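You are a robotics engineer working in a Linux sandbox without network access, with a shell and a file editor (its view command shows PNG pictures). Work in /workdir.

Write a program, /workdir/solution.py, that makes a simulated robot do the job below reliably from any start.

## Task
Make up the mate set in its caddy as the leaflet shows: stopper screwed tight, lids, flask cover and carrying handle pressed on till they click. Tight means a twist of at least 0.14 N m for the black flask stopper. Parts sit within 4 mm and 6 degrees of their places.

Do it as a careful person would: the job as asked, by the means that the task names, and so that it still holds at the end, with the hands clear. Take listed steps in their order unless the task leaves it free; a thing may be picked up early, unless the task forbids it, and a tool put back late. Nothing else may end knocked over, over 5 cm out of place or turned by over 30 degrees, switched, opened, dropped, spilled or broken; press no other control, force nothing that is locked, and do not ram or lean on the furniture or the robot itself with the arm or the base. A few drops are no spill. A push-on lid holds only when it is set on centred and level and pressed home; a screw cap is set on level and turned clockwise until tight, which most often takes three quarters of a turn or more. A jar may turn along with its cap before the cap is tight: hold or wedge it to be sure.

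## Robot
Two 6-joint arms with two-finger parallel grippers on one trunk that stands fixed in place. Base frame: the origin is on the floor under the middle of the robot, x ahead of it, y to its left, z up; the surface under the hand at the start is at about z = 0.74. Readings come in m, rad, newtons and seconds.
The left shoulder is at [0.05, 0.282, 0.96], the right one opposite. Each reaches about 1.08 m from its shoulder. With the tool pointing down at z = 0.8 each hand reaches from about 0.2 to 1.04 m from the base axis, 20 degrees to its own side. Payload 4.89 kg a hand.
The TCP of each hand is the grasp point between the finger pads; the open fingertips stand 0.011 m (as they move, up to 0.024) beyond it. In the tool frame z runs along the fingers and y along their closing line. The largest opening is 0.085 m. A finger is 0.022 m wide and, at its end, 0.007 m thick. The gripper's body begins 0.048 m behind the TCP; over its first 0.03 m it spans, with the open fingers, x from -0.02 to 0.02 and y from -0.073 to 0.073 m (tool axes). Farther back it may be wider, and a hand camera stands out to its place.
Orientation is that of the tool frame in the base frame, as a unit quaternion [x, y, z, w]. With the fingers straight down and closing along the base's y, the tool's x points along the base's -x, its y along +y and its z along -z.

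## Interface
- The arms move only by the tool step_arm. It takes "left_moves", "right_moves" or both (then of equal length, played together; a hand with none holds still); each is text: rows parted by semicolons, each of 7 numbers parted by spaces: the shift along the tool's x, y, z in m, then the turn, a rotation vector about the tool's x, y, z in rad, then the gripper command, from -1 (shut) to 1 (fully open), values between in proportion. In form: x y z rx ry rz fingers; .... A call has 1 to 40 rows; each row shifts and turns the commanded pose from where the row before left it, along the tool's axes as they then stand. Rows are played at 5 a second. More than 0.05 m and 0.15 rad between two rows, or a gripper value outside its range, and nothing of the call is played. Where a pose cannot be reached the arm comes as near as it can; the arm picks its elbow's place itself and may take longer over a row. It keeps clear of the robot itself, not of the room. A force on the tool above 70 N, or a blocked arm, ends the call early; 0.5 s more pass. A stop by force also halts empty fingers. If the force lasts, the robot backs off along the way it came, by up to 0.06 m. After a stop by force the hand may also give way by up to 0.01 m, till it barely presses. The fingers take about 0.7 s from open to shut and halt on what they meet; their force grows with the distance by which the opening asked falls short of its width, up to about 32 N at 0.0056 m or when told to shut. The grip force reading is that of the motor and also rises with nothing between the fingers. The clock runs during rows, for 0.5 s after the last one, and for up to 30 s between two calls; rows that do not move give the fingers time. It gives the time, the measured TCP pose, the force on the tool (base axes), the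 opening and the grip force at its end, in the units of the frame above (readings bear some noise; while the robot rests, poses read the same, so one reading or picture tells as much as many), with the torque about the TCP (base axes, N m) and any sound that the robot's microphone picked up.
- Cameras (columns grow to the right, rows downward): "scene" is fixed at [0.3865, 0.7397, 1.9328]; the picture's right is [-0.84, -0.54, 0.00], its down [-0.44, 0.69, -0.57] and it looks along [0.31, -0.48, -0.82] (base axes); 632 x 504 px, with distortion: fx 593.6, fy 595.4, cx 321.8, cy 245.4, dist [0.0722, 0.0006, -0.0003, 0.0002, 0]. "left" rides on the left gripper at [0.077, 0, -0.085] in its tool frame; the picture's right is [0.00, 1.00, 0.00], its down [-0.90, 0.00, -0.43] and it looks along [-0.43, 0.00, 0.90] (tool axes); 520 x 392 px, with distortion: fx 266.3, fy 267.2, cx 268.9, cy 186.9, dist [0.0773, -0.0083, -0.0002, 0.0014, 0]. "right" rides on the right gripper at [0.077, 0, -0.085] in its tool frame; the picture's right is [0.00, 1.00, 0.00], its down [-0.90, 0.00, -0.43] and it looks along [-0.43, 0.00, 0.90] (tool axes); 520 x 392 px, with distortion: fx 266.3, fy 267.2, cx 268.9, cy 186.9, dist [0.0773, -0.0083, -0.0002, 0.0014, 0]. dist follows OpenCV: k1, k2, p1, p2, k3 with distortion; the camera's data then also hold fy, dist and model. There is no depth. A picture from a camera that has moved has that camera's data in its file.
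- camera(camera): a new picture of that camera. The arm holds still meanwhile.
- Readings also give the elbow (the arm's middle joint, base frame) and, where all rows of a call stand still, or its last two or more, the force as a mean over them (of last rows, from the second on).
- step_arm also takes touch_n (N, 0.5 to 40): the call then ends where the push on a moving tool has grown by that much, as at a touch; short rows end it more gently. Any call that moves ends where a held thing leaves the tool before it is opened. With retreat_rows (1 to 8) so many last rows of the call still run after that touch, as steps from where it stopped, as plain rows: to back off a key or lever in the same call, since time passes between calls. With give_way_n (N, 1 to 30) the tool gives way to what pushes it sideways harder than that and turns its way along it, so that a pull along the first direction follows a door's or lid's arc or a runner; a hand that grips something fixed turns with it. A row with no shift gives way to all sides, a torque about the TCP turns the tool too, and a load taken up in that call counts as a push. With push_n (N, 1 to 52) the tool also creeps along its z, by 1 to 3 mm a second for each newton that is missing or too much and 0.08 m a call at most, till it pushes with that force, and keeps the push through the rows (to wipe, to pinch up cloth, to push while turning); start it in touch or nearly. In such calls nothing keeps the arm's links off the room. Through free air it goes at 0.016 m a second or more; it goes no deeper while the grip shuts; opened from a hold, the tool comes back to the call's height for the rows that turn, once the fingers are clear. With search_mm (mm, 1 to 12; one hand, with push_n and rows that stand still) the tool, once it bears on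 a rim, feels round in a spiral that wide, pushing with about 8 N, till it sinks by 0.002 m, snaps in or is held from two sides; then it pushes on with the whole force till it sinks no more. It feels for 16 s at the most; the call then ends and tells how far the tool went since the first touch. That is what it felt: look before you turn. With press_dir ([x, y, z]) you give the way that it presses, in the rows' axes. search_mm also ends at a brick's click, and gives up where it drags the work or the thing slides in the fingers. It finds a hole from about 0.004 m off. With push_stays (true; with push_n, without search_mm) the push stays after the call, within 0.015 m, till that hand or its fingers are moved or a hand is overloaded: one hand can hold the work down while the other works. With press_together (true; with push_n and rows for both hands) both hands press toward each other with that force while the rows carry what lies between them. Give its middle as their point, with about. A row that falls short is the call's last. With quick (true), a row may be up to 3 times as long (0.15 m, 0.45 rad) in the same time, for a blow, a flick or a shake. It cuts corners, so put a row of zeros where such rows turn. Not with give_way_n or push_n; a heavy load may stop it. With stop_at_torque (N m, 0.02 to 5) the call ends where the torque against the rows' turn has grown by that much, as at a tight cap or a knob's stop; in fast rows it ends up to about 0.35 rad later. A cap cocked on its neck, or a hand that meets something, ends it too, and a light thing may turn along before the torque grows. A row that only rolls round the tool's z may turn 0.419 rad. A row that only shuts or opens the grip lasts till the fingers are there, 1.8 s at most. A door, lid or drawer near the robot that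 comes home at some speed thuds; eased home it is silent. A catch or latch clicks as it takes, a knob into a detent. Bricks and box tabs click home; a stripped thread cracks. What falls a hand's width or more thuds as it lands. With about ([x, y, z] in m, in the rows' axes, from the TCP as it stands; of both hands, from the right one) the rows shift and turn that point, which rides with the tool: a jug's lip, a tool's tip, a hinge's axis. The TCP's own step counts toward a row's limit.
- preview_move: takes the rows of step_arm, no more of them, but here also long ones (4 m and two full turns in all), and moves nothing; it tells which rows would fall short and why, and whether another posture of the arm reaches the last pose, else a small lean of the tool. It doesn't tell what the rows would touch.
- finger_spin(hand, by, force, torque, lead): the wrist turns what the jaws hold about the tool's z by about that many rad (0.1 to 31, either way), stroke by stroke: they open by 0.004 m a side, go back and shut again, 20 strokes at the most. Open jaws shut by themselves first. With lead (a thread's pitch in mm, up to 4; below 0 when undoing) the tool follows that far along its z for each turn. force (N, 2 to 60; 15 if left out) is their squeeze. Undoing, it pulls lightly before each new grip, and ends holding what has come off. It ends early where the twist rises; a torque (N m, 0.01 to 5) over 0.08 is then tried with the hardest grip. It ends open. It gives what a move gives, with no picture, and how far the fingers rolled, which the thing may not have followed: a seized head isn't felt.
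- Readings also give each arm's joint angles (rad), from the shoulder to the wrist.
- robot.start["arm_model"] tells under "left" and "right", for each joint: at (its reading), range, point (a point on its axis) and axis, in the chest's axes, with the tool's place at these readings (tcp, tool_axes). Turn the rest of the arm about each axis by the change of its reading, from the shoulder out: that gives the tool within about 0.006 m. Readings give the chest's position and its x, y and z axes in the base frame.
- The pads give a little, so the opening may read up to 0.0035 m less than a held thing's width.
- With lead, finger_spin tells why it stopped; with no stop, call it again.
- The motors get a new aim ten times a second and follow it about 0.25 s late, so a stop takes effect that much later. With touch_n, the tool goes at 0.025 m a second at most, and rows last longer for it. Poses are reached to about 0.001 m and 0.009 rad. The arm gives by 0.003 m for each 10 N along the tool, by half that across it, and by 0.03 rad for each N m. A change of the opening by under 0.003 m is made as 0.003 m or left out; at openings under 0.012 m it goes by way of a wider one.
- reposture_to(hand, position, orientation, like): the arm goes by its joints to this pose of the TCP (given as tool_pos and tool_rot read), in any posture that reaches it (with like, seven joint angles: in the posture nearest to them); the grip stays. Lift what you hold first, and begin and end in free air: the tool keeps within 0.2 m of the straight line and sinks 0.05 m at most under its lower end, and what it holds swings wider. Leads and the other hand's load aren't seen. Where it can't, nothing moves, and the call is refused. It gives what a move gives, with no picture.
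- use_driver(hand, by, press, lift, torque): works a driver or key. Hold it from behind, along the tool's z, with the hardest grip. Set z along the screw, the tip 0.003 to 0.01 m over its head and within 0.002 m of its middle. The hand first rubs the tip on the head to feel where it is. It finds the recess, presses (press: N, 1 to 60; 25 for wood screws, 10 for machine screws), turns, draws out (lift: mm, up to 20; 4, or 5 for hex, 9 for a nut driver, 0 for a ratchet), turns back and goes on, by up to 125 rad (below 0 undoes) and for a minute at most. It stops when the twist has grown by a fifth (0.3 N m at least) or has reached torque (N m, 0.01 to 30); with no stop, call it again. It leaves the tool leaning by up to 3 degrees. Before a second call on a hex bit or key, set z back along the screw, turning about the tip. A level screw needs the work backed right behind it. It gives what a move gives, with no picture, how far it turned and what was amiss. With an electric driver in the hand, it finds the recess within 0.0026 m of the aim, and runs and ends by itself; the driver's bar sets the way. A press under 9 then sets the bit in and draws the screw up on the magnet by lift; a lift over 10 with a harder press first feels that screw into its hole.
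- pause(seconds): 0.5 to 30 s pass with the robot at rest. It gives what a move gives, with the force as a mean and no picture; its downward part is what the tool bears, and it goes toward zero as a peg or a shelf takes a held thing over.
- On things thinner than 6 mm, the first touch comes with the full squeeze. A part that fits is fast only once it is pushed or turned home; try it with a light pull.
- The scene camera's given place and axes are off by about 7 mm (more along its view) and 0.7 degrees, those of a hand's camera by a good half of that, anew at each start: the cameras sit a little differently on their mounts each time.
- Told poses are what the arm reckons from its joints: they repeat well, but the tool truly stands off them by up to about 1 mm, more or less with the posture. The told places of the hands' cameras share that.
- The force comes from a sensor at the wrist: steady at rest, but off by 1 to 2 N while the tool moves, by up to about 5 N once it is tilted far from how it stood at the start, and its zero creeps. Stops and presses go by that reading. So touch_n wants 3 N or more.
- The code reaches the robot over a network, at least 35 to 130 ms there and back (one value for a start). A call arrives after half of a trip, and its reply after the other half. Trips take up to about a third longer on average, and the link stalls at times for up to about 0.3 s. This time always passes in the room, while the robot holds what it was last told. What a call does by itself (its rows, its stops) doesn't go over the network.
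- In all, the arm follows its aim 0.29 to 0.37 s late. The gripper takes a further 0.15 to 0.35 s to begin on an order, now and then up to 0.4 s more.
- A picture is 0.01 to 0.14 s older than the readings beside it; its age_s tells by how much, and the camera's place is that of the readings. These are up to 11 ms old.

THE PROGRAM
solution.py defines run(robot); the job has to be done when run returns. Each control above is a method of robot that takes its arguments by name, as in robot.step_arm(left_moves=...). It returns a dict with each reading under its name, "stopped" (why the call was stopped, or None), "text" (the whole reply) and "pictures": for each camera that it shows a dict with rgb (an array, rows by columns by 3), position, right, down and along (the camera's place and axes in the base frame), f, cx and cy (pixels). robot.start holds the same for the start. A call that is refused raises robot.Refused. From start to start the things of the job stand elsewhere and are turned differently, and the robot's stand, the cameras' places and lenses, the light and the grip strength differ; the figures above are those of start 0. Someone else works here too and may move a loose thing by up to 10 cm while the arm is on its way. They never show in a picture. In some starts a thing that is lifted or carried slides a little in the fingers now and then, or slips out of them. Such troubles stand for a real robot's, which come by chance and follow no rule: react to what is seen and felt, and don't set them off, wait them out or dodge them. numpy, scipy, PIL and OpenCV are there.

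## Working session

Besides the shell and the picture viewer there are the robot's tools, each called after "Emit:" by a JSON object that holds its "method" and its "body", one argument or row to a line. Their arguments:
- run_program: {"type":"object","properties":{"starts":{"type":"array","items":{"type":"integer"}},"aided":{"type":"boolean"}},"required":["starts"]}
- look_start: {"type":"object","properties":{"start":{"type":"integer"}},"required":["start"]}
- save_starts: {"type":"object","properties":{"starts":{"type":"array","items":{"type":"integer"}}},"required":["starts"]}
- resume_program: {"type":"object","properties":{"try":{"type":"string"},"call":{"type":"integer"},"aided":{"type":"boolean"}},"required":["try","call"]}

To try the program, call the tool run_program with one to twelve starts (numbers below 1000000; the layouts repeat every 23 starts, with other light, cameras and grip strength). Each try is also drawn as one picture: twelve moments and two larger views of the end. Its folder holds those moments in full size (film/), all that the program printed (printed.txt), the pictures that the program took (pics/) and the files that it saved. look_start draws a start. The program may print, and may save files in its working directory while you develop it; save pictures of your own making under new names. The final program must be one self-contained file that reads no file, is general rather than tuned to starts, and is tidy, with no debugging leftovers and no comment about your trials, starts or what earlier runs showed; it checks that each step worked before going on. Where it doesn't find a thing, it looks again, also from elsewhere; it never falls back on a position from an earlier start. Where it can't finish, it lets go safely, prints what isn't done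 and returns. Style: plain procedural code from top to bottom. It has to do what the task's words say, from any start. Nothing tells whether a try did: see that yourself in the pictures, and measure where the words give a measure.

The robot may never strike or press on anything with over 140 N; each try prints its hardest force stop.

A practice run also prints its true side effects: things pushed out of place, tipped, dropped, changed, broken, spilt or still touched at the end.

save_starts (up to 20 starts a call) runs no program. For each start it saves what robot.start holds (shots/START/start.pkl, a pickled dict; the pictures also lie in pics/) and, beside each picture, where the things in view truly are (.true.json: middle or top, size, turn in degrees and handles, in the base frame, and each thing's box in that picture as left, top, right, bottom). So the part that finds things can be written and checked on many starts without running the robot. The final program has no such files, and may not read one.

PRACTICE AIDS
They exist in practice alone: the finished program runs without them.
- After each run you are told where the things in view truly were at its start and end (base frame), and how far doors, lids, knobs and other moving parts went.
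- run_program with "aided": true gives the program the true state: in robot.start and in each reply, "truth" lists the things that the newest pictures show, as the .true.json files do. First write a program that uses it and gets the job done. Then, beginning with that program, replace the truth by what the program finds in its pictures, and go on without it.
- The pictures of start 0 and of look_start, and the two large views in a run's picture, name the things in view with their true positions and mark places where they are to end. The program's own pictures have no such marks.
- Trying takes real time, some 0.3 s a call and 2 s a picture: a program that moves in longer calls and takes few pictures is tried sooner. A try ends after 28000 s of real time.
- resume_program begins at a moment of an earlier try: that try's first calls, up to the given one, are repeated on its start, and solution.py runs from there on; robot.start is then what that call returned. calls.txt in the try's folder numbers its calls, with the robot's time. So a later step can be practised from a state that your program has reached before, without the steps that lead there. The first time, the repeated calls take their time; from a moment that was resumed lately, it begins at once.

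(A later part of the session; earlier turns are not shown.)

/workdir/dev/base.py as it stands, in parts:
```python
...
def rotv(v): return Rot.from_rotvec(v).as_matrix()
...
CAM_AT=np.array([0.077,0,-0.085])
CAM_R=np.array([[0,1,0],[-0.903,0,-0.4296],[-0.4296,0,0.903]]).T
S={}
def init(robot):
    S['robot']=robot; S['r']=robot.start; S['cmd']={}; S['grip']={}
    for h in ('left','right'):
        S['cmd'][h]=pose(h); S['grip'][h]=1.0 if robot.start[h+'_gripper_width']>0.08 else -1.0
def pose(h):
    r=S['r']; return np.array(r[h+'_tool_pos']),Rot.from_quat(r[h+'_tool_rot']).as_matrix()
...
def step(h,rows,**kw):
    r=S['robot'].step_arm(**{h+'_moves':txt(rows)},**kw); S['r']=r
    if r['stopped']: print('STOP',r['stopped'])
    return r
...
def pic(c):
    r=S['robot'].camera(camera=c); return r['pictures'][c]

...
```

View /workdir/v/a.png

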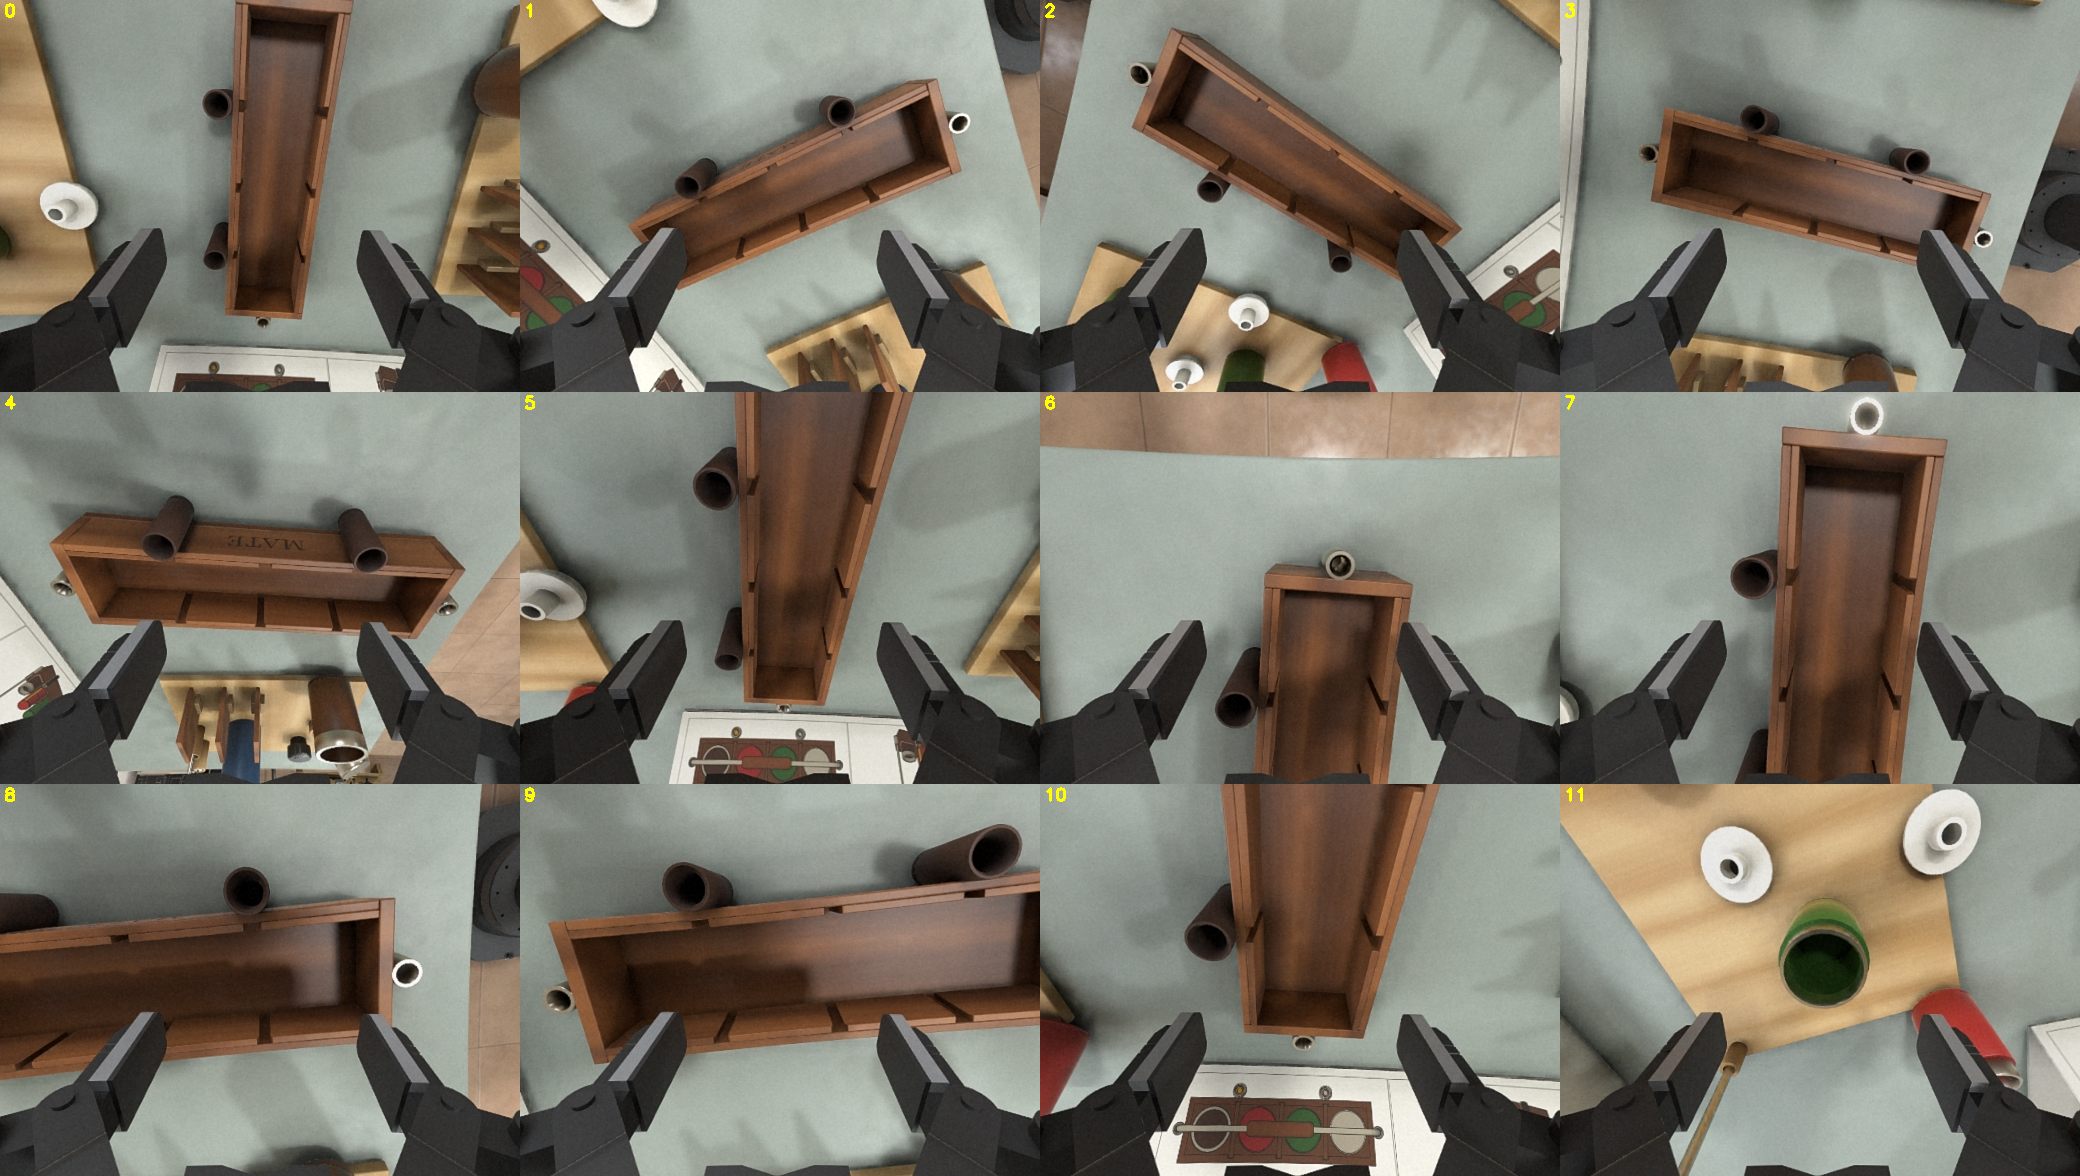

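View /workdir/v/b.png

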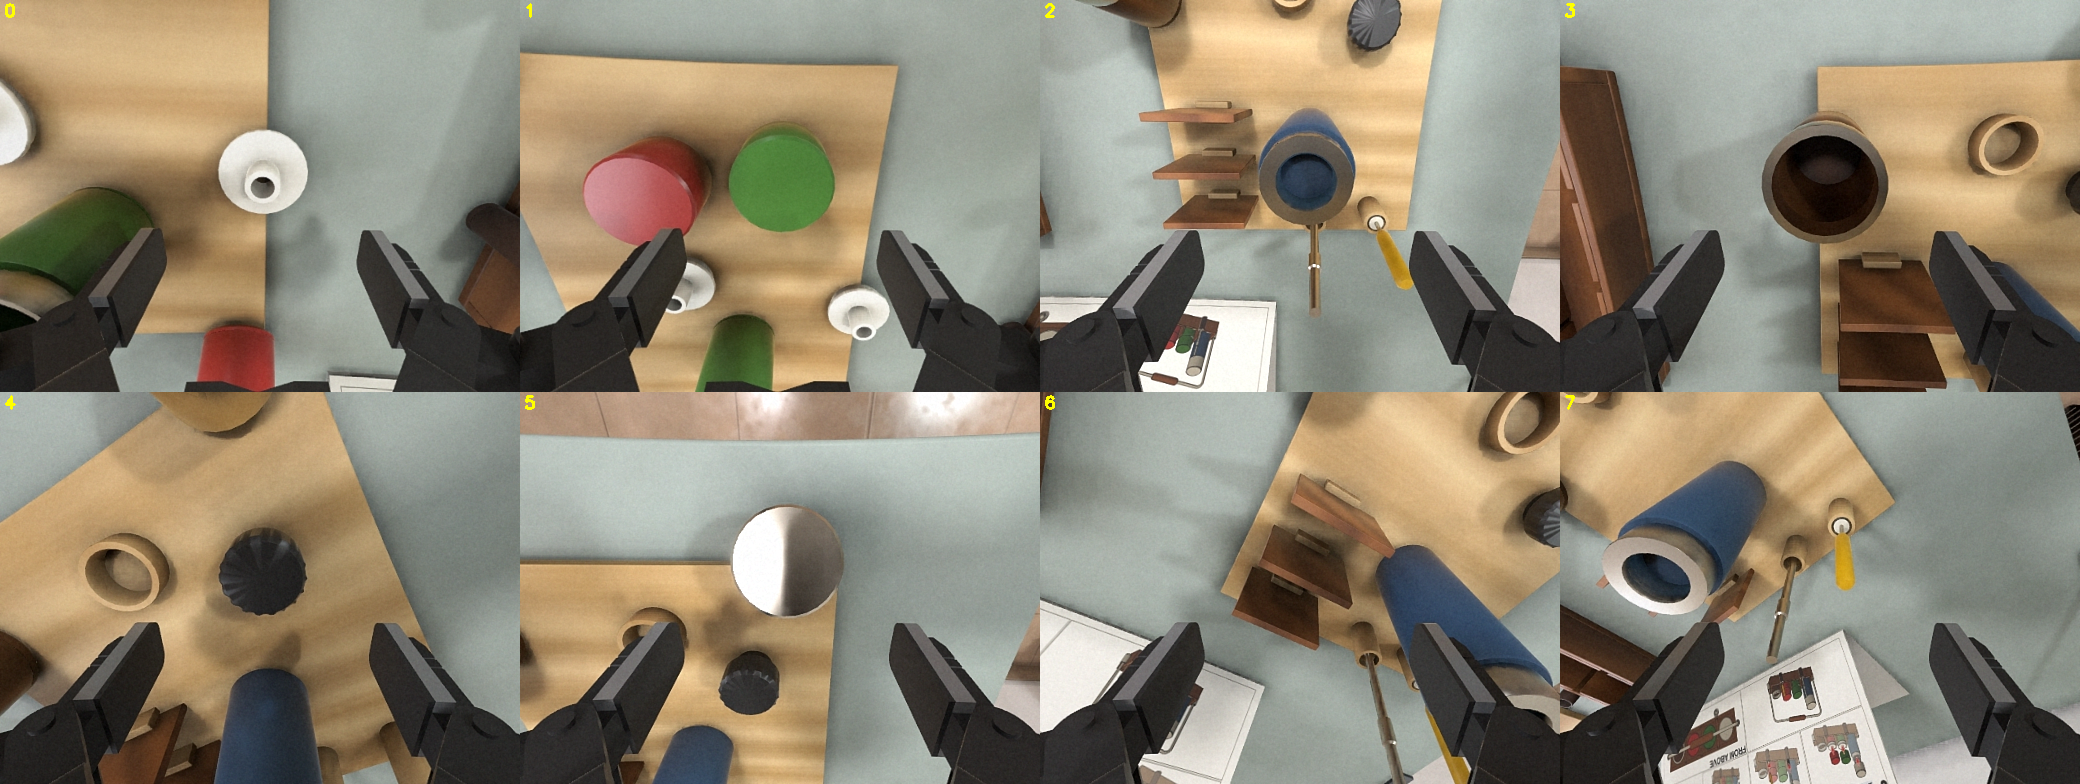

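```bash
cd /workdir; cat > dev/calib0.py <<'E'
import sys; sys.path.insert(0,'/workdir/dev')
from base import *
from scipy.optimize import least_squares
import glob
def norm_pts(p,uv):
    K=np.array([[p['f'],0,p['cx']],[0,p['fy'],p['cy']],[0,0,1]])
    x=cv2.undistortPoints(np.asarray(uv,float).reshape(-1,1,2),K,p['dist']).reshape(-1,2)
    return np.c_[x,np.ones(len(x))]
def cam(p,x):
    R=np.column_stack([p['right'],p['down'],p['along']]); u,_,vt=np.linalg.svd(R); R=u@vt
    return p['position']+R@x[:3],R@rotv(x[3:])
def calib(views):
    sift=cv2.SIFT_create(contrastThreshold=0.01,enable_precise_upscale=True)
    F=[]
    for p in views:
        g=cv2.cvtColor(p['rgb'],cv2.COLOR_RGB2GRAY)
        m=np.full(g.shape,255,np.uint8); m[222:,:175]=0; m[222:,345:]=0; m[372:]=0
        k,d=sift.detectAndCompute(g,m); F.append((norm_pts(p,[a.pt for a in k]),d,np.array([a.size for a in k])))
    M=[]
    for i in range(len(views)):
        for j in range(i):
            ms=cv2.BFMatcher().knnMatch(F[i][1],F[j][1],k=2)
            ms=[a for a,b in ms if a.distance<0.75*b.distance and F[i][2][a.queryIdx]<8]
            if ms: M.append((i,j,F[i][0][[a.queryIdx for a in ms]],F[j][0][[a.trainIdx for a in ms]]))
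    def res(x):
        C=[cam(p,x) for p in views]; out=[]
        for i,j,a,b in M:
            ra=a@C[i][1].T; rb=b@C[j][1].T; t=C[i][0]-C[j][0]
            na=np.cross(t,ra); nb=np.cross(t,rb)
            out.append(266*(na*rb).sum(1)/np.sqrt((na**2).sum(1)+(nb**2).sum(1)))
        return np.concatenate(out)
    x=np.zeros(6)
    for s in (4,2,1,0.5):
        r=least_squares(res,x,loss='cauchy',f_scale=s,x_scale=0.003); x=r.x
    e=res(x); print(len(e),(abs(e)<1).sum(),np.median(abs(e)),np.round(x*1000,2))
    return x
if __name__=='__main__':
    o=pickle.load(open('/workdir/runs/006_start16/views.pkl','rb'))[:-1]
    for h in ('right','left'):
        v=[p for p in o if p['hand']==h]
        calib(v); calib(v[::2]); calib(v[1::2])
    for p in o[:6]:
        c,R=cam(p,np.zeros(6)); t,Rt=p['tool']; print(Rt.T@(c-t),Rot.from_matrix((Rt@CAM_R).T@R).as_rotvec(),p['age_s'],np.median(p['rgb'][:200].reshape(-1,3),0))
E
python3 dev/calib0.py; python3 -c "import cv2,scipy,numpy; print(cv2.__version__,scipy.__version__,numpy.__version__)"; which gcc cc g++ clang; python3 -c "import numba" ; python3 -c "import matplotlib"
```

```text
1385 205 38.66585691838677 [ 0.77  2.03  0.66 -4.01 15.52 -8.98]
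334 19 34.23960518519361 [  11.05   76.88 -141.86  133.15    5.09  -13.17]
304 60 32.750473736988724 [  0.28  -0.24   0.57 -12.28  20.05  -3.61]
197 19 43.71146899013051 [ -4.84  50.55 -23.8  177.33  37.22 -28.27]
42 7 32.42532839606003 [ 161.68   -7.77 -207.45 -119.86 -194.35  555.87]
38 8 35.5296835792594 [ 173.37  498.78 -744.41  120.68   20.31   70.  ]
[ 0.07589143  0.00048376 -0.08474878] [-2.70565623e-04 -2.29819527e-03 -9.99734307e-05] 0.073 [140. 141. 127.]
[ 7.60667017e-02 -7.68648107e-06 -8.57014984e-02] [-0.00053556 -0.00303705 -0.00054213] 0.096 [145. 145. 135.]
[ 0.07689677  0.00070512 -0.08545636] [-1.07767150e-03  2.12987902e-03  7.93884086e-05] 0.079 [147. 150. 140.]
[ 0.07680822 -0.00063031 -0.08591129] [ 0.00048135 -0.0009302   0.00102347] 0.097 [138. 143. 135.]
[ 0.0761117  -0.0004221  -0.08537869] [ 0.00016483 -0.00044485 -0.00050263] 0.084 [131. 135. 128.]
[ 0.0756781   0.0006     -0.08531134] [-0.00056932 -0.00058518 -0.00199062] 0.1 [126. 130. 123.]
4.12.0 1.16.1 2.3.5which: no gcc in (/usr/local/sbin:/usr/local/bin:/usr/sbin:/usr/bin:/sbin:/bin)
which: no cc in (/usr/local/sbin:/usr/local/bin:/usr/sbin:/usr/bin:/sbin:/bin)
which: no g++ in (/usr/local/sbin:/usr/local/bin:/usr/sbin:/usr/bin:/sbin:/bin)
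which: no clang in (/usr/local/sbin:/usr/local/bin:/usr/sbin:/usr/bin:/sbin:/bin)
Traceback (most recent call last):
  File "<string>", line 1, in <module>
    import numba
ModuleNotFoundError: No module named 'numba'
Traceback (most recent call last):
  File "<string>", line 1, in <module>
    import matplotlib
ModuleNotFoundError: No module named 'matplotlib'
```

```bash
cd /workdir; cat dev/base.py > solution.py; cat >> solution.py <<'E'
def run(robot):
    init(robot); out=[]
    h='left'
    p,R=pose(h)
    def rep(tag):
        q,Q=pose(h); print(tag,'t',S['r']['t'],'tool',np.round((q-p)*1000,1),np.round(Rot.from_matrix(R.T@Q).as_rotvec()*1000,1),S['r'][h+'_force'])
    def camrep():
        c=pic(h); Rc=np.column_stack([c['right'],c['down'],c['along']]); Q=Rc@CAM_R.T; q=c['position']-Q@CAM_AT
        print('   cam',np.round((q-p)*1000,1),np.round(Rot.from_matrix(R.T@Q).as_rotvec()*1000,1)); c['tool']=pose(h); c['w']=S['r'][h+'_gripper_width']; out.append(c)
    for i in range(3):
        step(h,[[0,0,0,0,0,0,1]]); rep('zero')
    camrep()
    for i in range(3):
        step(h,[[0.04,0,0,0,0,0,1]]*2); rep('out')
        S['r']=robot.pause(seconds=0.5); rep('pause')
        step(h,[[-0.04,0,0,0,0,0,1]]*2); rep('back')
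        camrep()
    for i in range(3):
        step(h,[[0.0005,0,0,0,0,0,1]]); rep('0.5mm')
    camrep()
    for g in (0.4,-0.3,-1):
        step(h,[[0,0,0,0,0,0,g]]); rep('grip'); print(S['r'][h+'_gripper_width']); camrep()
    print(robot.preview_move(left_moves='-0.6 0 0 0 0 0 1')['text'])
    r=robot.camera(camera='right'); print(list(r.keys()))
    print(S['r']['text'],list(S['r'].keys()))
    pickle.dump(out,open('views.pkl','wb'))
E
```

```text
(no output)
```

Emit:
{"method": "run_program", "body": {
  "starts": [16,18,12,15]
}}

```text
start 16: the program ran to its end; ended at 21 s after 28 calls; force stops 0; side effects: none; picture: runs/007_start16/film.png
truly, at the start (base frame, m): mate caddy middle [0.822, -0.066, 0.768], turned -4.0 degrees; caddy divider middle [0.83, 0.18, 0.784], turned 0.0 degrees; caddy divider middle [0.875, 0.18, 0.784], turned 0.0 degrees; caddy divider middle [0.92, 0.18, 0.784], turned 0.0 degrees; slim blue flask middle [0.854, 0.27, 0.822], turned 21.0 degrees; small wooden mate middle [0.735, 0.137, 0.791], turned -104.0 degrees; steel mate straw middle [0.93, 0.275, 0.826], turned -90.0 degrees; straw brush middle [0.93, 0.335, 0.813], turned -90.0 degrees; green yerba tin middle [0.892, -0.348, 0.789], turned 87.0 degrees; white pourer middle [0.852, -0.252, 0.764], turned -161.0 degrees; red sugar tin middle [1.01, -0.27, 0.784], turned -169.0 degrees; white pourer middle [0.825, -0.39, 0.764], turned -90.0 degrees; black flask stopper middle [0.761, 0.321, 0.765], turned -15.0 degrees; steel flask cover middle [0.671, 0.347, 0.769], turned -45.0 degrees; green tin lid middle [0.729, -0.314, 0.769], turned -78.0 degrees; red tin lid middle [0.74, -0.39, 0.769], turned 180.0 degrees
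truly, at the end (base frame, m): mate caddy middle [0.822, -0.066, 0.768], turned -4.0 degrees; caddy divider middle [0.83, 0.18, 0.784], turned 0.0 degrees; caddy divider middle [0.875, 0.18, 0.784], turned 0.0 degrees; caddy divider middle [0.92, 0.18, 0.784], turned 0.0 degrees; slim blue flask middle [0.854, 0.27, 0.822], turned 21.0 degrees; small wooden mate middle [0.735, 0.137, 0.791], turned -104.0 degrees; steel mate straw middle [0.93, 0.275, 0.826], turned -90.0 degrees; straw brush middle [0.93, 0.335, 0.813], turned -90.0 degrees; green yerba tin middle [0.892, -0.348, 0.789], turned 87.0 degrees; white pourer middle [0.852, -0.252, 0.764], turned -161.0 degrees; red sugar tin middle [1.01, -0.27, 0.784], turned -169.0 degrees; white pourer middle [0.825, -0.39, 0.764], turned -90.0 degrees; black flask stopper middle [0.761, 0.321, 0.765], turned -15.0 degrees; steel flask cover middle [0.671, 0.347, 0.769], turned -45.0 degrees; green tin lid middle [0.729, -0.314, 0.769], turned -78.0 degrees; red tin lid middle [0.74, -0.39, 0.769], turned 180.0 degrees
0.] [-0.2, 0.6, 0.2]
pause t 9.0 tool [-80.    0.1   0.1] [0. 0. 0.] [0.0, 0.3, 0.1]
back t 10.1 tool [0.  0.1 0. ] [0. 4. 0.] [-1.1, -0.4, 0.2]
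   cam [-0.6 -0.5 -1. ] [ 0.5  2.  -0.1]
out t 11.2 tool [-79.7  -0.2   0.2] [ 0. -4.  0.] [-0.1, -0.2, -0.5]
pause t 12.3 tool [-79.6  -0.1   0.1] [0. 0. 0.] [-0.1, -0.3, -0.6]
back t 13.4 tool [-0.2 -0.1  0.1] [0. 4. 0.] [-0.4, -0.3, -0.2]
   cam [-0.8 -0.7 -0.7] [ 0.6  2.1 -0.1]
0.5mm t 14.4 tool [-0.3 -0.1  0.1] [0. 0. 0.] [-0.6, -0.6, 0.0]
0.5mm t 15.3 tool [-1.   0.9  0.2] [0. 0. 0.] [-0.7, -0.7, -0.2]
0.5mm t 16.2 tool [-1.8  0.   0. ] [0. 0. 0.] [-0.7, -0.6, -0.2]
   cam [-2.3 -0.5 -0.8] [ 0.6 -0.6 -0.2]
grip t 17.7 tool [-1.7  0.1  0. ] [0. 0. 0.] [-0.7, -0.6, 0.1]
0.0592
   cam [-2.2 -0.5 -0.8] [ 0.6 -0.6 -0.1]
grip t 19.3 tool [-1.7  0.1  0. ] [0. 0. 0.] [-0.7, -0.6, 0.1]
0.0304
   cam [-2.2 -0.5 -0.8] [ 0.6 -0.6 -0.1]
grip t 20.9 tool [-1.7  0.   0. ] [0. 0. 0.] [-0.6, -0.7, -0.1]
0.0
   cam [-2.2 -0.5 -0.8] [ 0.6 -0.6 -0.1]
left hand would fall short: row 1 (row 1: joint 3 at its end (1 is at the shoulder); short by 0.084 m and 0.0 rad; no clear posture reaches the last pose from here)
['stopped', 'text', 'taken', 'pictures']
t: 20.9
left_tool_pos: [0.3821, 0.6167, 1.0438]
left_tool_rot: [0.0, 1.0, 0.0, 0.0]
left_force: [-0.6, -0.7, -0.1]
left_mean force: [-0.64, -0.67, 0.1]
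left_moment: [0.1, -0.1, 0.01]
left_gripper_width: 0.0
left_gripper_force: 28.4
left_joint angles: [-0.911, -0.314, 0.0, 2.086, 1.772, 1.571, -0.911]
left_elbow: [-0.0152, 0.3119, 1.3642]
right_tool_pos: [0.6495, -0.2841, 1.0946]
right_tool_rot: [0.001, 1.0, 0.0, 0.0]
right_force: [0.1, -0.2, 0.7]
right_mean force: [-0.07, -0.06, 0.55]
right_moment: [0.04, 0.02, -0.02]
right_gripper_width: 0.0851
right_gripper_force: 0.1
right_joint angles: [0.003, 0.237, 0.0, 1.428, 1.663, 1.571, 0.005]
right_elbow: [0.1599, -0.4131, 1.373]
left joints allow a turn about the tool's z of: [2.094, -3.84]
chest position: [0.0002, -0.0001, 0.96]
chest axes: [[1.0, 0.0, 0.0], [0.0, 1.0, 0.0], [0.0, 0.0, 1.0]] ['stopped', 'text', 't', 'left_tool_pos', 'left_tool_rot', 'left_force', 'left_mean force', 'left_moment', 'left_gripper_width', 'left_gripper_force', 'left_joint angles', 'left_elbow', 'right_tool_pos', 'right_tool_rot', 'right_force', 'right_mean force', 'right_moment', 'right_gripper_width', 'right_gripper_force', 'right_joint angles', 'right_elbow', "left joints allow a turn about the tool's z of", 'chest position', 'chest axes', 'pictures']

start 18: the program ran to its end; ended at 22 s after 28 calls; force stops 0; side effects: none; picture: runs/007_start18/film.png
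truly, at the start (base frame, m): mate caddy middle [0.822, 0.06, 0.768], turned 161.0 degrees; caddy divider middle [0.821, 0.287, 0.784], turned -3.0 degrees; caddy divider middle [0.866, 0.284, 0.784], turned -3.0 degrees; caddy divider middle [0.911, 0.282, 0.784], turned -3.0 degrees; slim blue flask middle [0.793, 0.373, 0.822], turned 82.0 degrees; small wooden mate middle [0.736, 0.289, 0.791], turned -93.0 degrees; steel mate straw middle [0.926, 0.376, 0.826], turned -93.0 degrees; straw brush middle [0.93, 0.436, 0.813], turned -93.0 degrees; green yerba tin middle [0.853, -0.162, 0.789], turned 156.0 degrees; white pourer middle [1.005, -0.122, 0.753], turned 12.0 degrees; red sugar tin middle [1.018, -0.274, 0.783], turned -64.0 degrees; white pourer middle [0.82, -0.313, 0.764], turned 52.0 degrees; black flask stopper middle [0.877, 0.365, 0.765], turned -65.0 degrees; steel flask cover middle [0.756, 0.472, 0.771], turned 70.0 degrees; green tin lid middle [0.663, -0.181, 0.768], turned 92.0 degrees; red tin lid middle [0.675, -0.311, 0.769], turned 96.0 degrees
truly, at the end (base frame, m): mate caddy middle [0.822, 0.06, 0.768], turned 161.0 degrees; caddy divider middle [0.821, 0.287, 0.784], turned -3.0 degrees; caddy divider middle [0.866, 0.284, 0.784], turned -3.0 degrees; caddy divider middle [0.911, 0.282, 0.784], turned -3.0 degrees; slim blue flask middle [0.793, 0.373, 0.822], turned 82.0 degrees; small wooden mate middle [0.736, 0.289, 0.791], turned -93.0 degrees; steel mate straw middle [0.926, 0.376, 0.826], turned -93.0 degrees; straw brush middle [0.93, 0.436, 0.813], turned -93.0 degrees; green yerba tin middle [0.853, -0.162, 0.789], turned 156.0 degrees; white pourer middle [1.005, -0.122, 0.753], turned 12.0 degrees; red sugar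 tin middle [1.018, -0.274, 0.783], turned -64.0 degrees; white pourer middle [0.82, -0.313, 0.764], turned 52.0 degrees; black flask stopper middle [0.877, 0.365, 0.765], turned -65.0 degrees; steel flask cover middle [0.756, 0.472, 0.771], turned 70.0 degrees; green tin lid middle [0.663, -0.181, 0.768], turned 92.0 degrees; red tin lid middle [0.675, -0.311, 0.769], turned 96.0 degrees
4, -0.2]
back t 10.7 tool [ 0.   0.  -0.1] [-2.  4.  0.] [0.2, 0.4, 0.1]
   cam [ 1.   0.3 -1.1] [-0.8  1.  -0.2]
out t 11.9 tool [-80.   -0.1  -0.3] [ 0. -4.  0.] [0.4, 0.3, 0.3]
pause t 13.0 tool [-79.9  -0.1  -0.4] [0. 0. 0.] [0.9, 0.4, 0.3]
back t 14.1 tool [-0.1 -0.4  0.3] [-2.  4.  0.] [-0.6, -0.4, 0.3]
   cam [ 1.   0.2 -0.5] [-1.2  0.9 -0.7]
0.5mm t 15.2 tool [-0.8  0.7  0. ] [0. 0. 0.] [-0.3, -0.1, 0.2]
0.5mm t 16.1 tool [-1.6  0.1  0.1] [0. 0. 0.] [-0.1, -0.2, -0.1]
0.5mm t 17.1 tool [-1.6  0.1  0.2] [0. 0. 0.] [-0.1, -0.3, -0.1]
   cam [-0.5  0.5 -0.7] [-1.  -1.4 -0.5]
grip t 18.5 tool [-1.6  0.1  0.2] [0. 0. 0.] [-0.2, -0.3, -0.3]
0.0592
   cam [-0.5  0.6 -0.7] [-1.  -1.4 -0.5]
grip t 20.1 tool [-1.6  0.1  0.2] [0. 0. 0.] [-0.2, -0.1, 0.1]
0.0293
   cam [-0.5  0.6 -0.7] [-1.  -1.4 -0.5]
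grip t 21.6 tool [-1.6  0.1  0.2] [0. 0. 0.] [-0.1, -0.1, 0.0]
0.0
   cam [-0.5  0.6 -0.7] [-1.1 -1.4 -0.6]
left hand would fall short: row 1 (row 1: joint 3 at its end (1 is at the shoulder); short by 0.062 m and 0.0 rad; no clear posture reaches the last pose from here; it does with the tool turned by [0.0, -0.524, 0.0] rad about the base axes)
['stopped', 'text', 'taken', 'pictures']
t: 21.6
left_tool_pos: [0.3656, 0.6514, 1.0101]
left_tool_rot: [-0.001, 1.0, 0.0, 0.0]
left_force: [-0.1, -0.1, 0.0]
left_mean force: [-0.15, -0.22, -0.04]
left_moment: [0.0, -0.02, 0.01]
left_gripper_width: 0.0
left_gripper_force: 26.6
left_joint angles: [-1.005, -0.274, 0.0, 2.149, 1.874, 1.571, -1.004]
left_elbow: [0.004, 0.3191, 1.3688]
right_tool_pos: [0.5297, -0.1823, 1.0076]
right_tool_rot: [-0.003, 1.0, -0.001, 0.0]
right_force: [-0.5, 0.0, 0.4]
right_mean force: [-0.48, -0.04, 0.28]
right_moment: [0.0, -0.07, -0.01]
right_gripper_width: 0.0851
right_gripper_force: 0.0
right_joint angles: [0.211, 0.096, 0.0, 1.822, 1.918, 1.573, 0.208]
right_elbow: [0.0979, -0.4049, 1.383]
left joints allow a turn about the tool's z of: [1.92, -4.014]
chest position: [0.0, 0.0, 0.96]
chest axes: [[1.0, 0.0, 0.0], [0.0, 1.0, 0.0], [0.0, 0.0, 1.0]] ['stopped', 'text', 't', 'left_tool_pos', 'left_tool_rot', 'left_force', 'left_mean force', 'left_moment', 'left_gripper_width', 'left_gripper_force', 'left_joint angles', 'left_elbow', 'right_tool_pos', 'right_tool_rot', 'right_force', 'right_mean force', 'right_moment', 'right_gripper_width', 'right_gripper_force', 'right_joint angles', 'right_elbow', "left joints allow a turn about the tool's z of", 'chest position', 'chest axes', 'pictures']

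start 12: the program ran to its end; ended at 22 s after 28 calls; force stops 0; side effects: none; picture: runs/007_start12/film.png
truly, at the start (base frame, m): mate caddy middle [0.84, 0.091, 0.768], turned -146.0 degrees; caddy divider middle [0.855, 0.334, 0.784], turned 1.0 degrees; caddy divider middle [0.9, 0.335, 0.784], turned 1.0 degrees; caddy divider middle [0.945, 0.336, 0.784], turned 1.0 degrees; slim blue flask middle [0.879, 0.516, 0.822], turned -22.0 degrees; small wooden mate middle [0.746, 0.357, 0.791], turned -49.0 degrees; steel mate straw middle [0.952, 0.432, 0.826], turned -89.0 degrees; straw brush middle [0.951, 0.492, 0.813], turned -89.0 degrees; green yerba tin middle [0.922, -0.123, 0.789], turned 51.0 degrees; white pourer middle [0.756, -0.107, 0.764], turned -61.0 degrees; red sugar tin middle [0.982, -0.254, 0.789], turned 119.0 degrees; white pourer middle [0.825, -0.24, 0.764], turned -90.0 degrees; black flask stopper middle [0.674, 0.518, 0.758], turned -55.0 degrees; steel flask cover middle [0.789, 0.495, 0.771], turned -155.0 degrees; green tin lid middle [0.655, -0.117, 0.765], turned -49.0 degrees; red tin lid middle [0.661, -0.241, 0.767], turned 112.0 degrees
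truly, at the end (base frame, m): mate caddy middle [0.84, 0.091, 0.768], turned -146.0 degrees; caddy divider middle [0.855, 0.334, 0.784], turned 1.0 degrees; caddy divider middle [0.9, 0.335, 0.784], turned 1.0 degrees; caddy divider middle [0.945, 0.336, 0.784], turned 1.0 degrees; slim blue flask middle [0.879, 0.516, 0.822], turned -22.0 degrees; small wooden mate middle [0.746, 0.357, 0.791], turned -49.0 degrees; steel mate straw middle [0.952, 0.432, 0.826], turned -89.0 degrees; straw brush middle [0.951, 0.492, 0.813], turned -89.0 degrees; green yerba tin middle [0.922, -0.123, 0.789], turned 51.0 degrees; white pourer middle [0.756, -0.107, 0.764], turned -61.0 degrees; red sugar tin middle [0.982, -0.254, 0.789], turned 119.0 degrees; white pourer middle [0.825, -0.24, 0.764], turned -90.0 degrees; black flask stopper middle [0.674, 0.518, 0.758], turned -55.0 degrees; steel flask cover middle [0.789, 0.495, 0.771], turned -155.0 degrees; green tin lid middle [0.655, -0.117, 0.765], turned -49.0 degrees; red tin lid middle [0.661, -0.241, 0.767], turned 112.0 degrees
[0.5, 0.2, -0.4]
pause t 8.7 tool [-79.8   0.1   0.3] [0. 0. 0.] [0.7, -0.4, -0.6]
back t 10.6 tool [-0.6  0.5 -0.1] [ 0. -2. -2.] [0.8, -0.2, -0.7]
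   cam [-1.4  0.1 -1.1] [ 0.5 -1.5 -1.1]
out t 12.6 tool [-79.7   0.6   0.4] [0. 0. 0.] [0.4, 0.4, -0.4]
pause t 13.6 tool [-79.7   0.7   0.4] [0. 0. 0.] [0.3, 0.0, -0.4]
back t 14.7 tool [ 0.   0.5 -0.1] [ 0.  4. -0.] [0.7, -0.2, -0.2]
   cam [-0.6 -0.2 -1.1] [-0.   1.4 -0.6]
0.5mm t 15.6 tool [-0.2  0.7  0. ] [-0. -2.  0.] [0.4, -0.1, -0.3]
0.5mm t 16.5 tool [-1.3 -0.1 -0.1] [-0. -2.  0.] [0.0, 0.0, -0.4]
0.5mm t 17.4 tool [-1.4 -0.1 -0.1] [0. 0. 0.] [0.5, 0.2, 0.0]
   cam [-2.  -0.4 -1.1] [ 0.4 -0.8 -1.1]
grip t 18.9 tool [-1.4 -0.1 -0.1] [0. 0. 0.] [0.5, 0.2, -0.3]
0.0592
   cam [-2.  -0.5 -1.1] [ 0.4 -0.8 -1.1]
grip t 20.4 tool [-1.4 -0.1 -0.1] [0. 0. 0.] [0.1, 0.1, 0.0]
0.0292
   cam [-2.  -0.4 -1.1] [ 0.4 -0.8 -1.1]
grip t 22.1 tool [-1.4 -0.1 -0.1] [0. 0. 0.] [0.2, 0.1, -0.3]
0.0
   cam [-2.  -0.5 -1.1] [ 0.4 -0.9 -1.1]
left hand would fall short: row 1 (row 1: joint 3 at its end (1 is at the shoulder); short by 0.24 m and 0.0 rad; no clear posture reaches the last pose from here)
['stopped', 'text', 'taken', 'pictures']
t: 22.1
left_tool_pos: [0.5774, 0.4489, 1.0011]
left_tool_rot: [0.001, 1.0, 0.0, -0.001]
left_force: [0.2, 0.1, -0.3]
left_mean force: [0.3, 0.23, -0.14]
left_moment: [-0.01, 0.03, -0.02]
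left_gripper_width: 0.0
left_gripper_force: 31.8
left_joint angles: [-0.318, 0.082, 0.0, 1.855, 1.936, 1.571, -0.318]
left_elbow: [0.0951, 0.424, 1.3839]
right_tool_pos: [0.5424, -0.1379, 1.0891]
right_tool_rot: [-0.001, 1.0, 0.0, -0.001]
right_force: [0.1, -0.2, -0.1]
right_mean force: [0.04, -0.02, -0.15]
right_moment: [0.02, 0.03, -0.01]
right_gripper_width: 0.0852
right_gripper_force: 0.1
right_joint angles: [0.286, 0.127, 0.0, 1.573, 1.698, 1.571, 0.284]
right_elbow: [0.11, -0.398, 1.3821]
left joints allow a turn about the tool's z of: [2.618, -3.316]
chest position: [-0.0001, 0.0001, 0.96]
chest axes: [[1.0, 0.0, 0.0], [0.0, 1.0, 0.0], [0.0, 0.0, 1.0]] ['stopped', 'text', 't', 'left_tool_pos', 'left_tool_rot', 'left_force', 'left_mean force', 'left_moment', 'left_gripper_width', 'left_gripper_force', 'left_joint angles', 'left_elbow', 'right_tool_pos', 'right_tool_rot', 'right_force', 'right_mean force', 'right_moment', 'right_gripper_width', 'right_gripper_force', 'right_joint angles', 'right_elbow', "left joints allow a turn about the tool's z of", 'chest position', 'chest axes', 'pictures']

start 15: the program ran to its end; ended at 23 s after 28 calls; force stops 0; side effects: none; picture: runs/007_start15/film.png
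truly, at the start (base frame, m): mate caddy middle [0.857, -0.086, 0.768], turned 6.0 degrees; caddy divider middle [0.815, 0.185, 0.784], turned 2.0 degrees; caddy divider middle [0.86, 0.186, 0.784], turned 2.0 degrees; caddy divider middle [0.905, 0.188, 0.784], turned 2.0 degrees; slim blue flask middle [0.802, 0.324, 0.822], turned -8.0 degrees; small wooden mate middle [0.72, 0.165, 0.791], turned 56.0 degrees; steel mate straw middle [0.911, 0.283, 0.826], turned -88.0 degrees; straw brush middle [0.909, 0.343, 0.813], turned -88.0 degrees; green yerba tin middle [1.01, -0.313, 0.784], turned -131.0 degrees; white pourer middle [0.874, -0.253, 0.764], turned 140.0 degrees; red sugar tin middle [0.956, -0.413, 0.789], turned 178.0 degrees; white pourer middle [0.846, -0.38, 0.764], turned 140.0 degrees; black flask stopper middle [0.731, 0.294, 0.765], turned 28.0 degrees; steel flask cover middle [0.693, 0.391, 0.768], turned -19.0 degrees; green tin lid middle [0.745, -0.232, 0.765], turned -137.0 degrees; red tin lid middle [0.7, -0.359, 0.769], turned 21.0 degrees
truly, at the end (base frame, m): mate caddy middle [0.857, -0.086, 0.768], turned 6.0 degrees; caddy divider middle [0.815, 0.185, 0.784], turned 2.0 degrees; caddy divider middle [0.86, 0.186, 0.784], turned 2.0 degrees; caddy divider middle [0.905, 0.188, 0.784], turned 2.0 degrees; slim blue flask middle [0.802, 0.324, 0.822], turned -8.0 degrees; small wooden mate middle [0.72, 0.165, 0.791], turned 56.0 degrees; steel mate straw middle [0.911, 0.283, 0.826], turned -88.0 degrees; straw brush middle [0.909, 0.343, 0.813], turned -88.0 degrees; green yerba tin middle [1.01, -0.313, 0.784], turned -131.0 degrees; white pourer middle [0.874, -0.253, 0.764], turned 140.0 degrees; red sugar tin middle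 [0.956, -0.413, 0.789], turned 178.0 degrees; white pourer middle [0.846, -0.38, 0.764], turned 140.0 degrees; black flask stopper middle [0.731, 0.294, 0.765], turned 28.0 degrees; steel flask cover middle [0.693, 0.391, 0.768], turned -19.0 degrees; green tin lid middle [0.745, -0.232, 0.765], turned -137.0 degrees; red tin lid middle [0.7, -0.359, 0.769], turned 21.0 degrees
 0.] [-0.4, 0.3, -0.3]
pause t 9.5 tool [-79.7   0.1   0.2] [0. 0. 0.] [-0.3, 0.3, -0.3]
back t 10.7 tool [-0.7  0.3 -0.1] [ 0.  2. -0.] [0.1, -0.5, -0.2]
   cam [ 0.4 -0.2 -1.1] [0.2 0.9 2.2]
out t 12.0 tool [-80.2   0.2   0.3] [-0. -4.  0.] [0.1, -0.5, -0.5]
pause t 13.1 tool [-79.9   0.1   0.1] [0. 0. 0.] [0.2, -0.3, -0.6]
back t 14.2 tool [0.  0.1 0.4] [-0.  2.  2.] [0.1, -0.3, 0.1]
   cam [ 1.1 -0.3 -0.7] [0.2 1.3 2.6]
0.5mm t 15.3 tool [-0.5  0.5  0.1] [0. 0. 0.] [-0.2, -0.3, 0.1]
0.5mm t 16.3 tool [-1.  -0.4  0.2] [0. 0. 0.] [0.1, -0.3, -0.3]
0.5mm t 17.3 tool [-1.  -0.4  0.2] [0. 0. 0.] [0.1, -0.3, -0.2]
   cam [-0.1 -0.3 -0.4] [ 0.5 -0.8  2.2]
grip t 18.8 tool [-1.9  0.2  0.1] [0. 0. 0.] [0.0, -0.4, -0.3]
0.0592
   cam [-0.8 -0.4 -0.8] [ 0.3 -0.4  2. ]
grip t 20.8 tool [-1.9  0.2  0.2] [0. 0. 0.] [-0.2, -0.3, -0.3]
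0.0292
   cam [-0.8 -0.4 -0.7] [ 0.4 -0.4  1.9]
grip t 22.5 tool [-1.9  0.2  0.2] [0. 0. 0.] [-0.1, -0.2, -0.2]
0.0
   cam [-0.8 -0.4 -0.7] [ 0.4 -0.4  1.9]
left hand would fall short: row 1 (row 1: joint 3 at its end (1 is at the shoulder); short by 0.285 m and 0.0 rad; no clear posture reaches the last pose from here)
['stopped', 'text', 'taken', 'pictures']
t: 22.5
left_tool_pos: [0.5707, 0.2617, 1.0853]
left_tool_rot: [0.0, 1.0, -0.001, 0.0]
left_force: [-0.1, -0.2, -0.2]
left_mean force: [-0.16, -0.25, -0.26]
left_moment: [0.05, -0.01, 0.01]
left_gripper_width: 0.0
left_gripper_force: 24.7
left_joint angles: [0.047, 0.07, 0.0, 1.646, 1.716, 1.569, 0.045]
left_elbow: [0.089, 0.4119, 1.3841]
right_tool_pos: [0.5167, -0.2178, 1.0847]
right_tool_rot: [0.001, 1.0, 0.0, 0.001]
right_force: [0.2, 0.0, -0.4]
right_mean force: [0.06, -0.03, -0.55]
right_moment: [0.02, 0.01, -0.02]
right_gripper_width: 0.0853
right_gripper_force: 0.0
right_joint angles: [0.145, -0.016, 0.0, 1.737, 1.721, 1.571, 0.147]
right_elbow: [0.052, -0.4141, 1.3849]
left joints allow a turn about the tool's z of: [2.967, -2.967]
chest position: [0.0001, 0.0, 0.96]
chest axes: [[1.0, 0.0, 0.0], [0.0, 1.0, 0.0], [0.0, 0.0, 1.0]] ['stopped', 'text', 't', 'left_tool_pos', 'left_tool_rot', 'left_force', 'left_mean force', 'left_moment', 'left_gripper_width', 'left_gripper_force', 'left_joint angles', 'left_elbow', 'right_tool_pos', 'right_tool_rot', 'right_force', 'right_mean force', 'right_moment', 'right_gripper_width', 'right_gripper_force', 'right_joint angles', 'right_elbow', "left joints allow a turn about the tool's z of", 'chest position', 'chest axes', 'pictures']
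```

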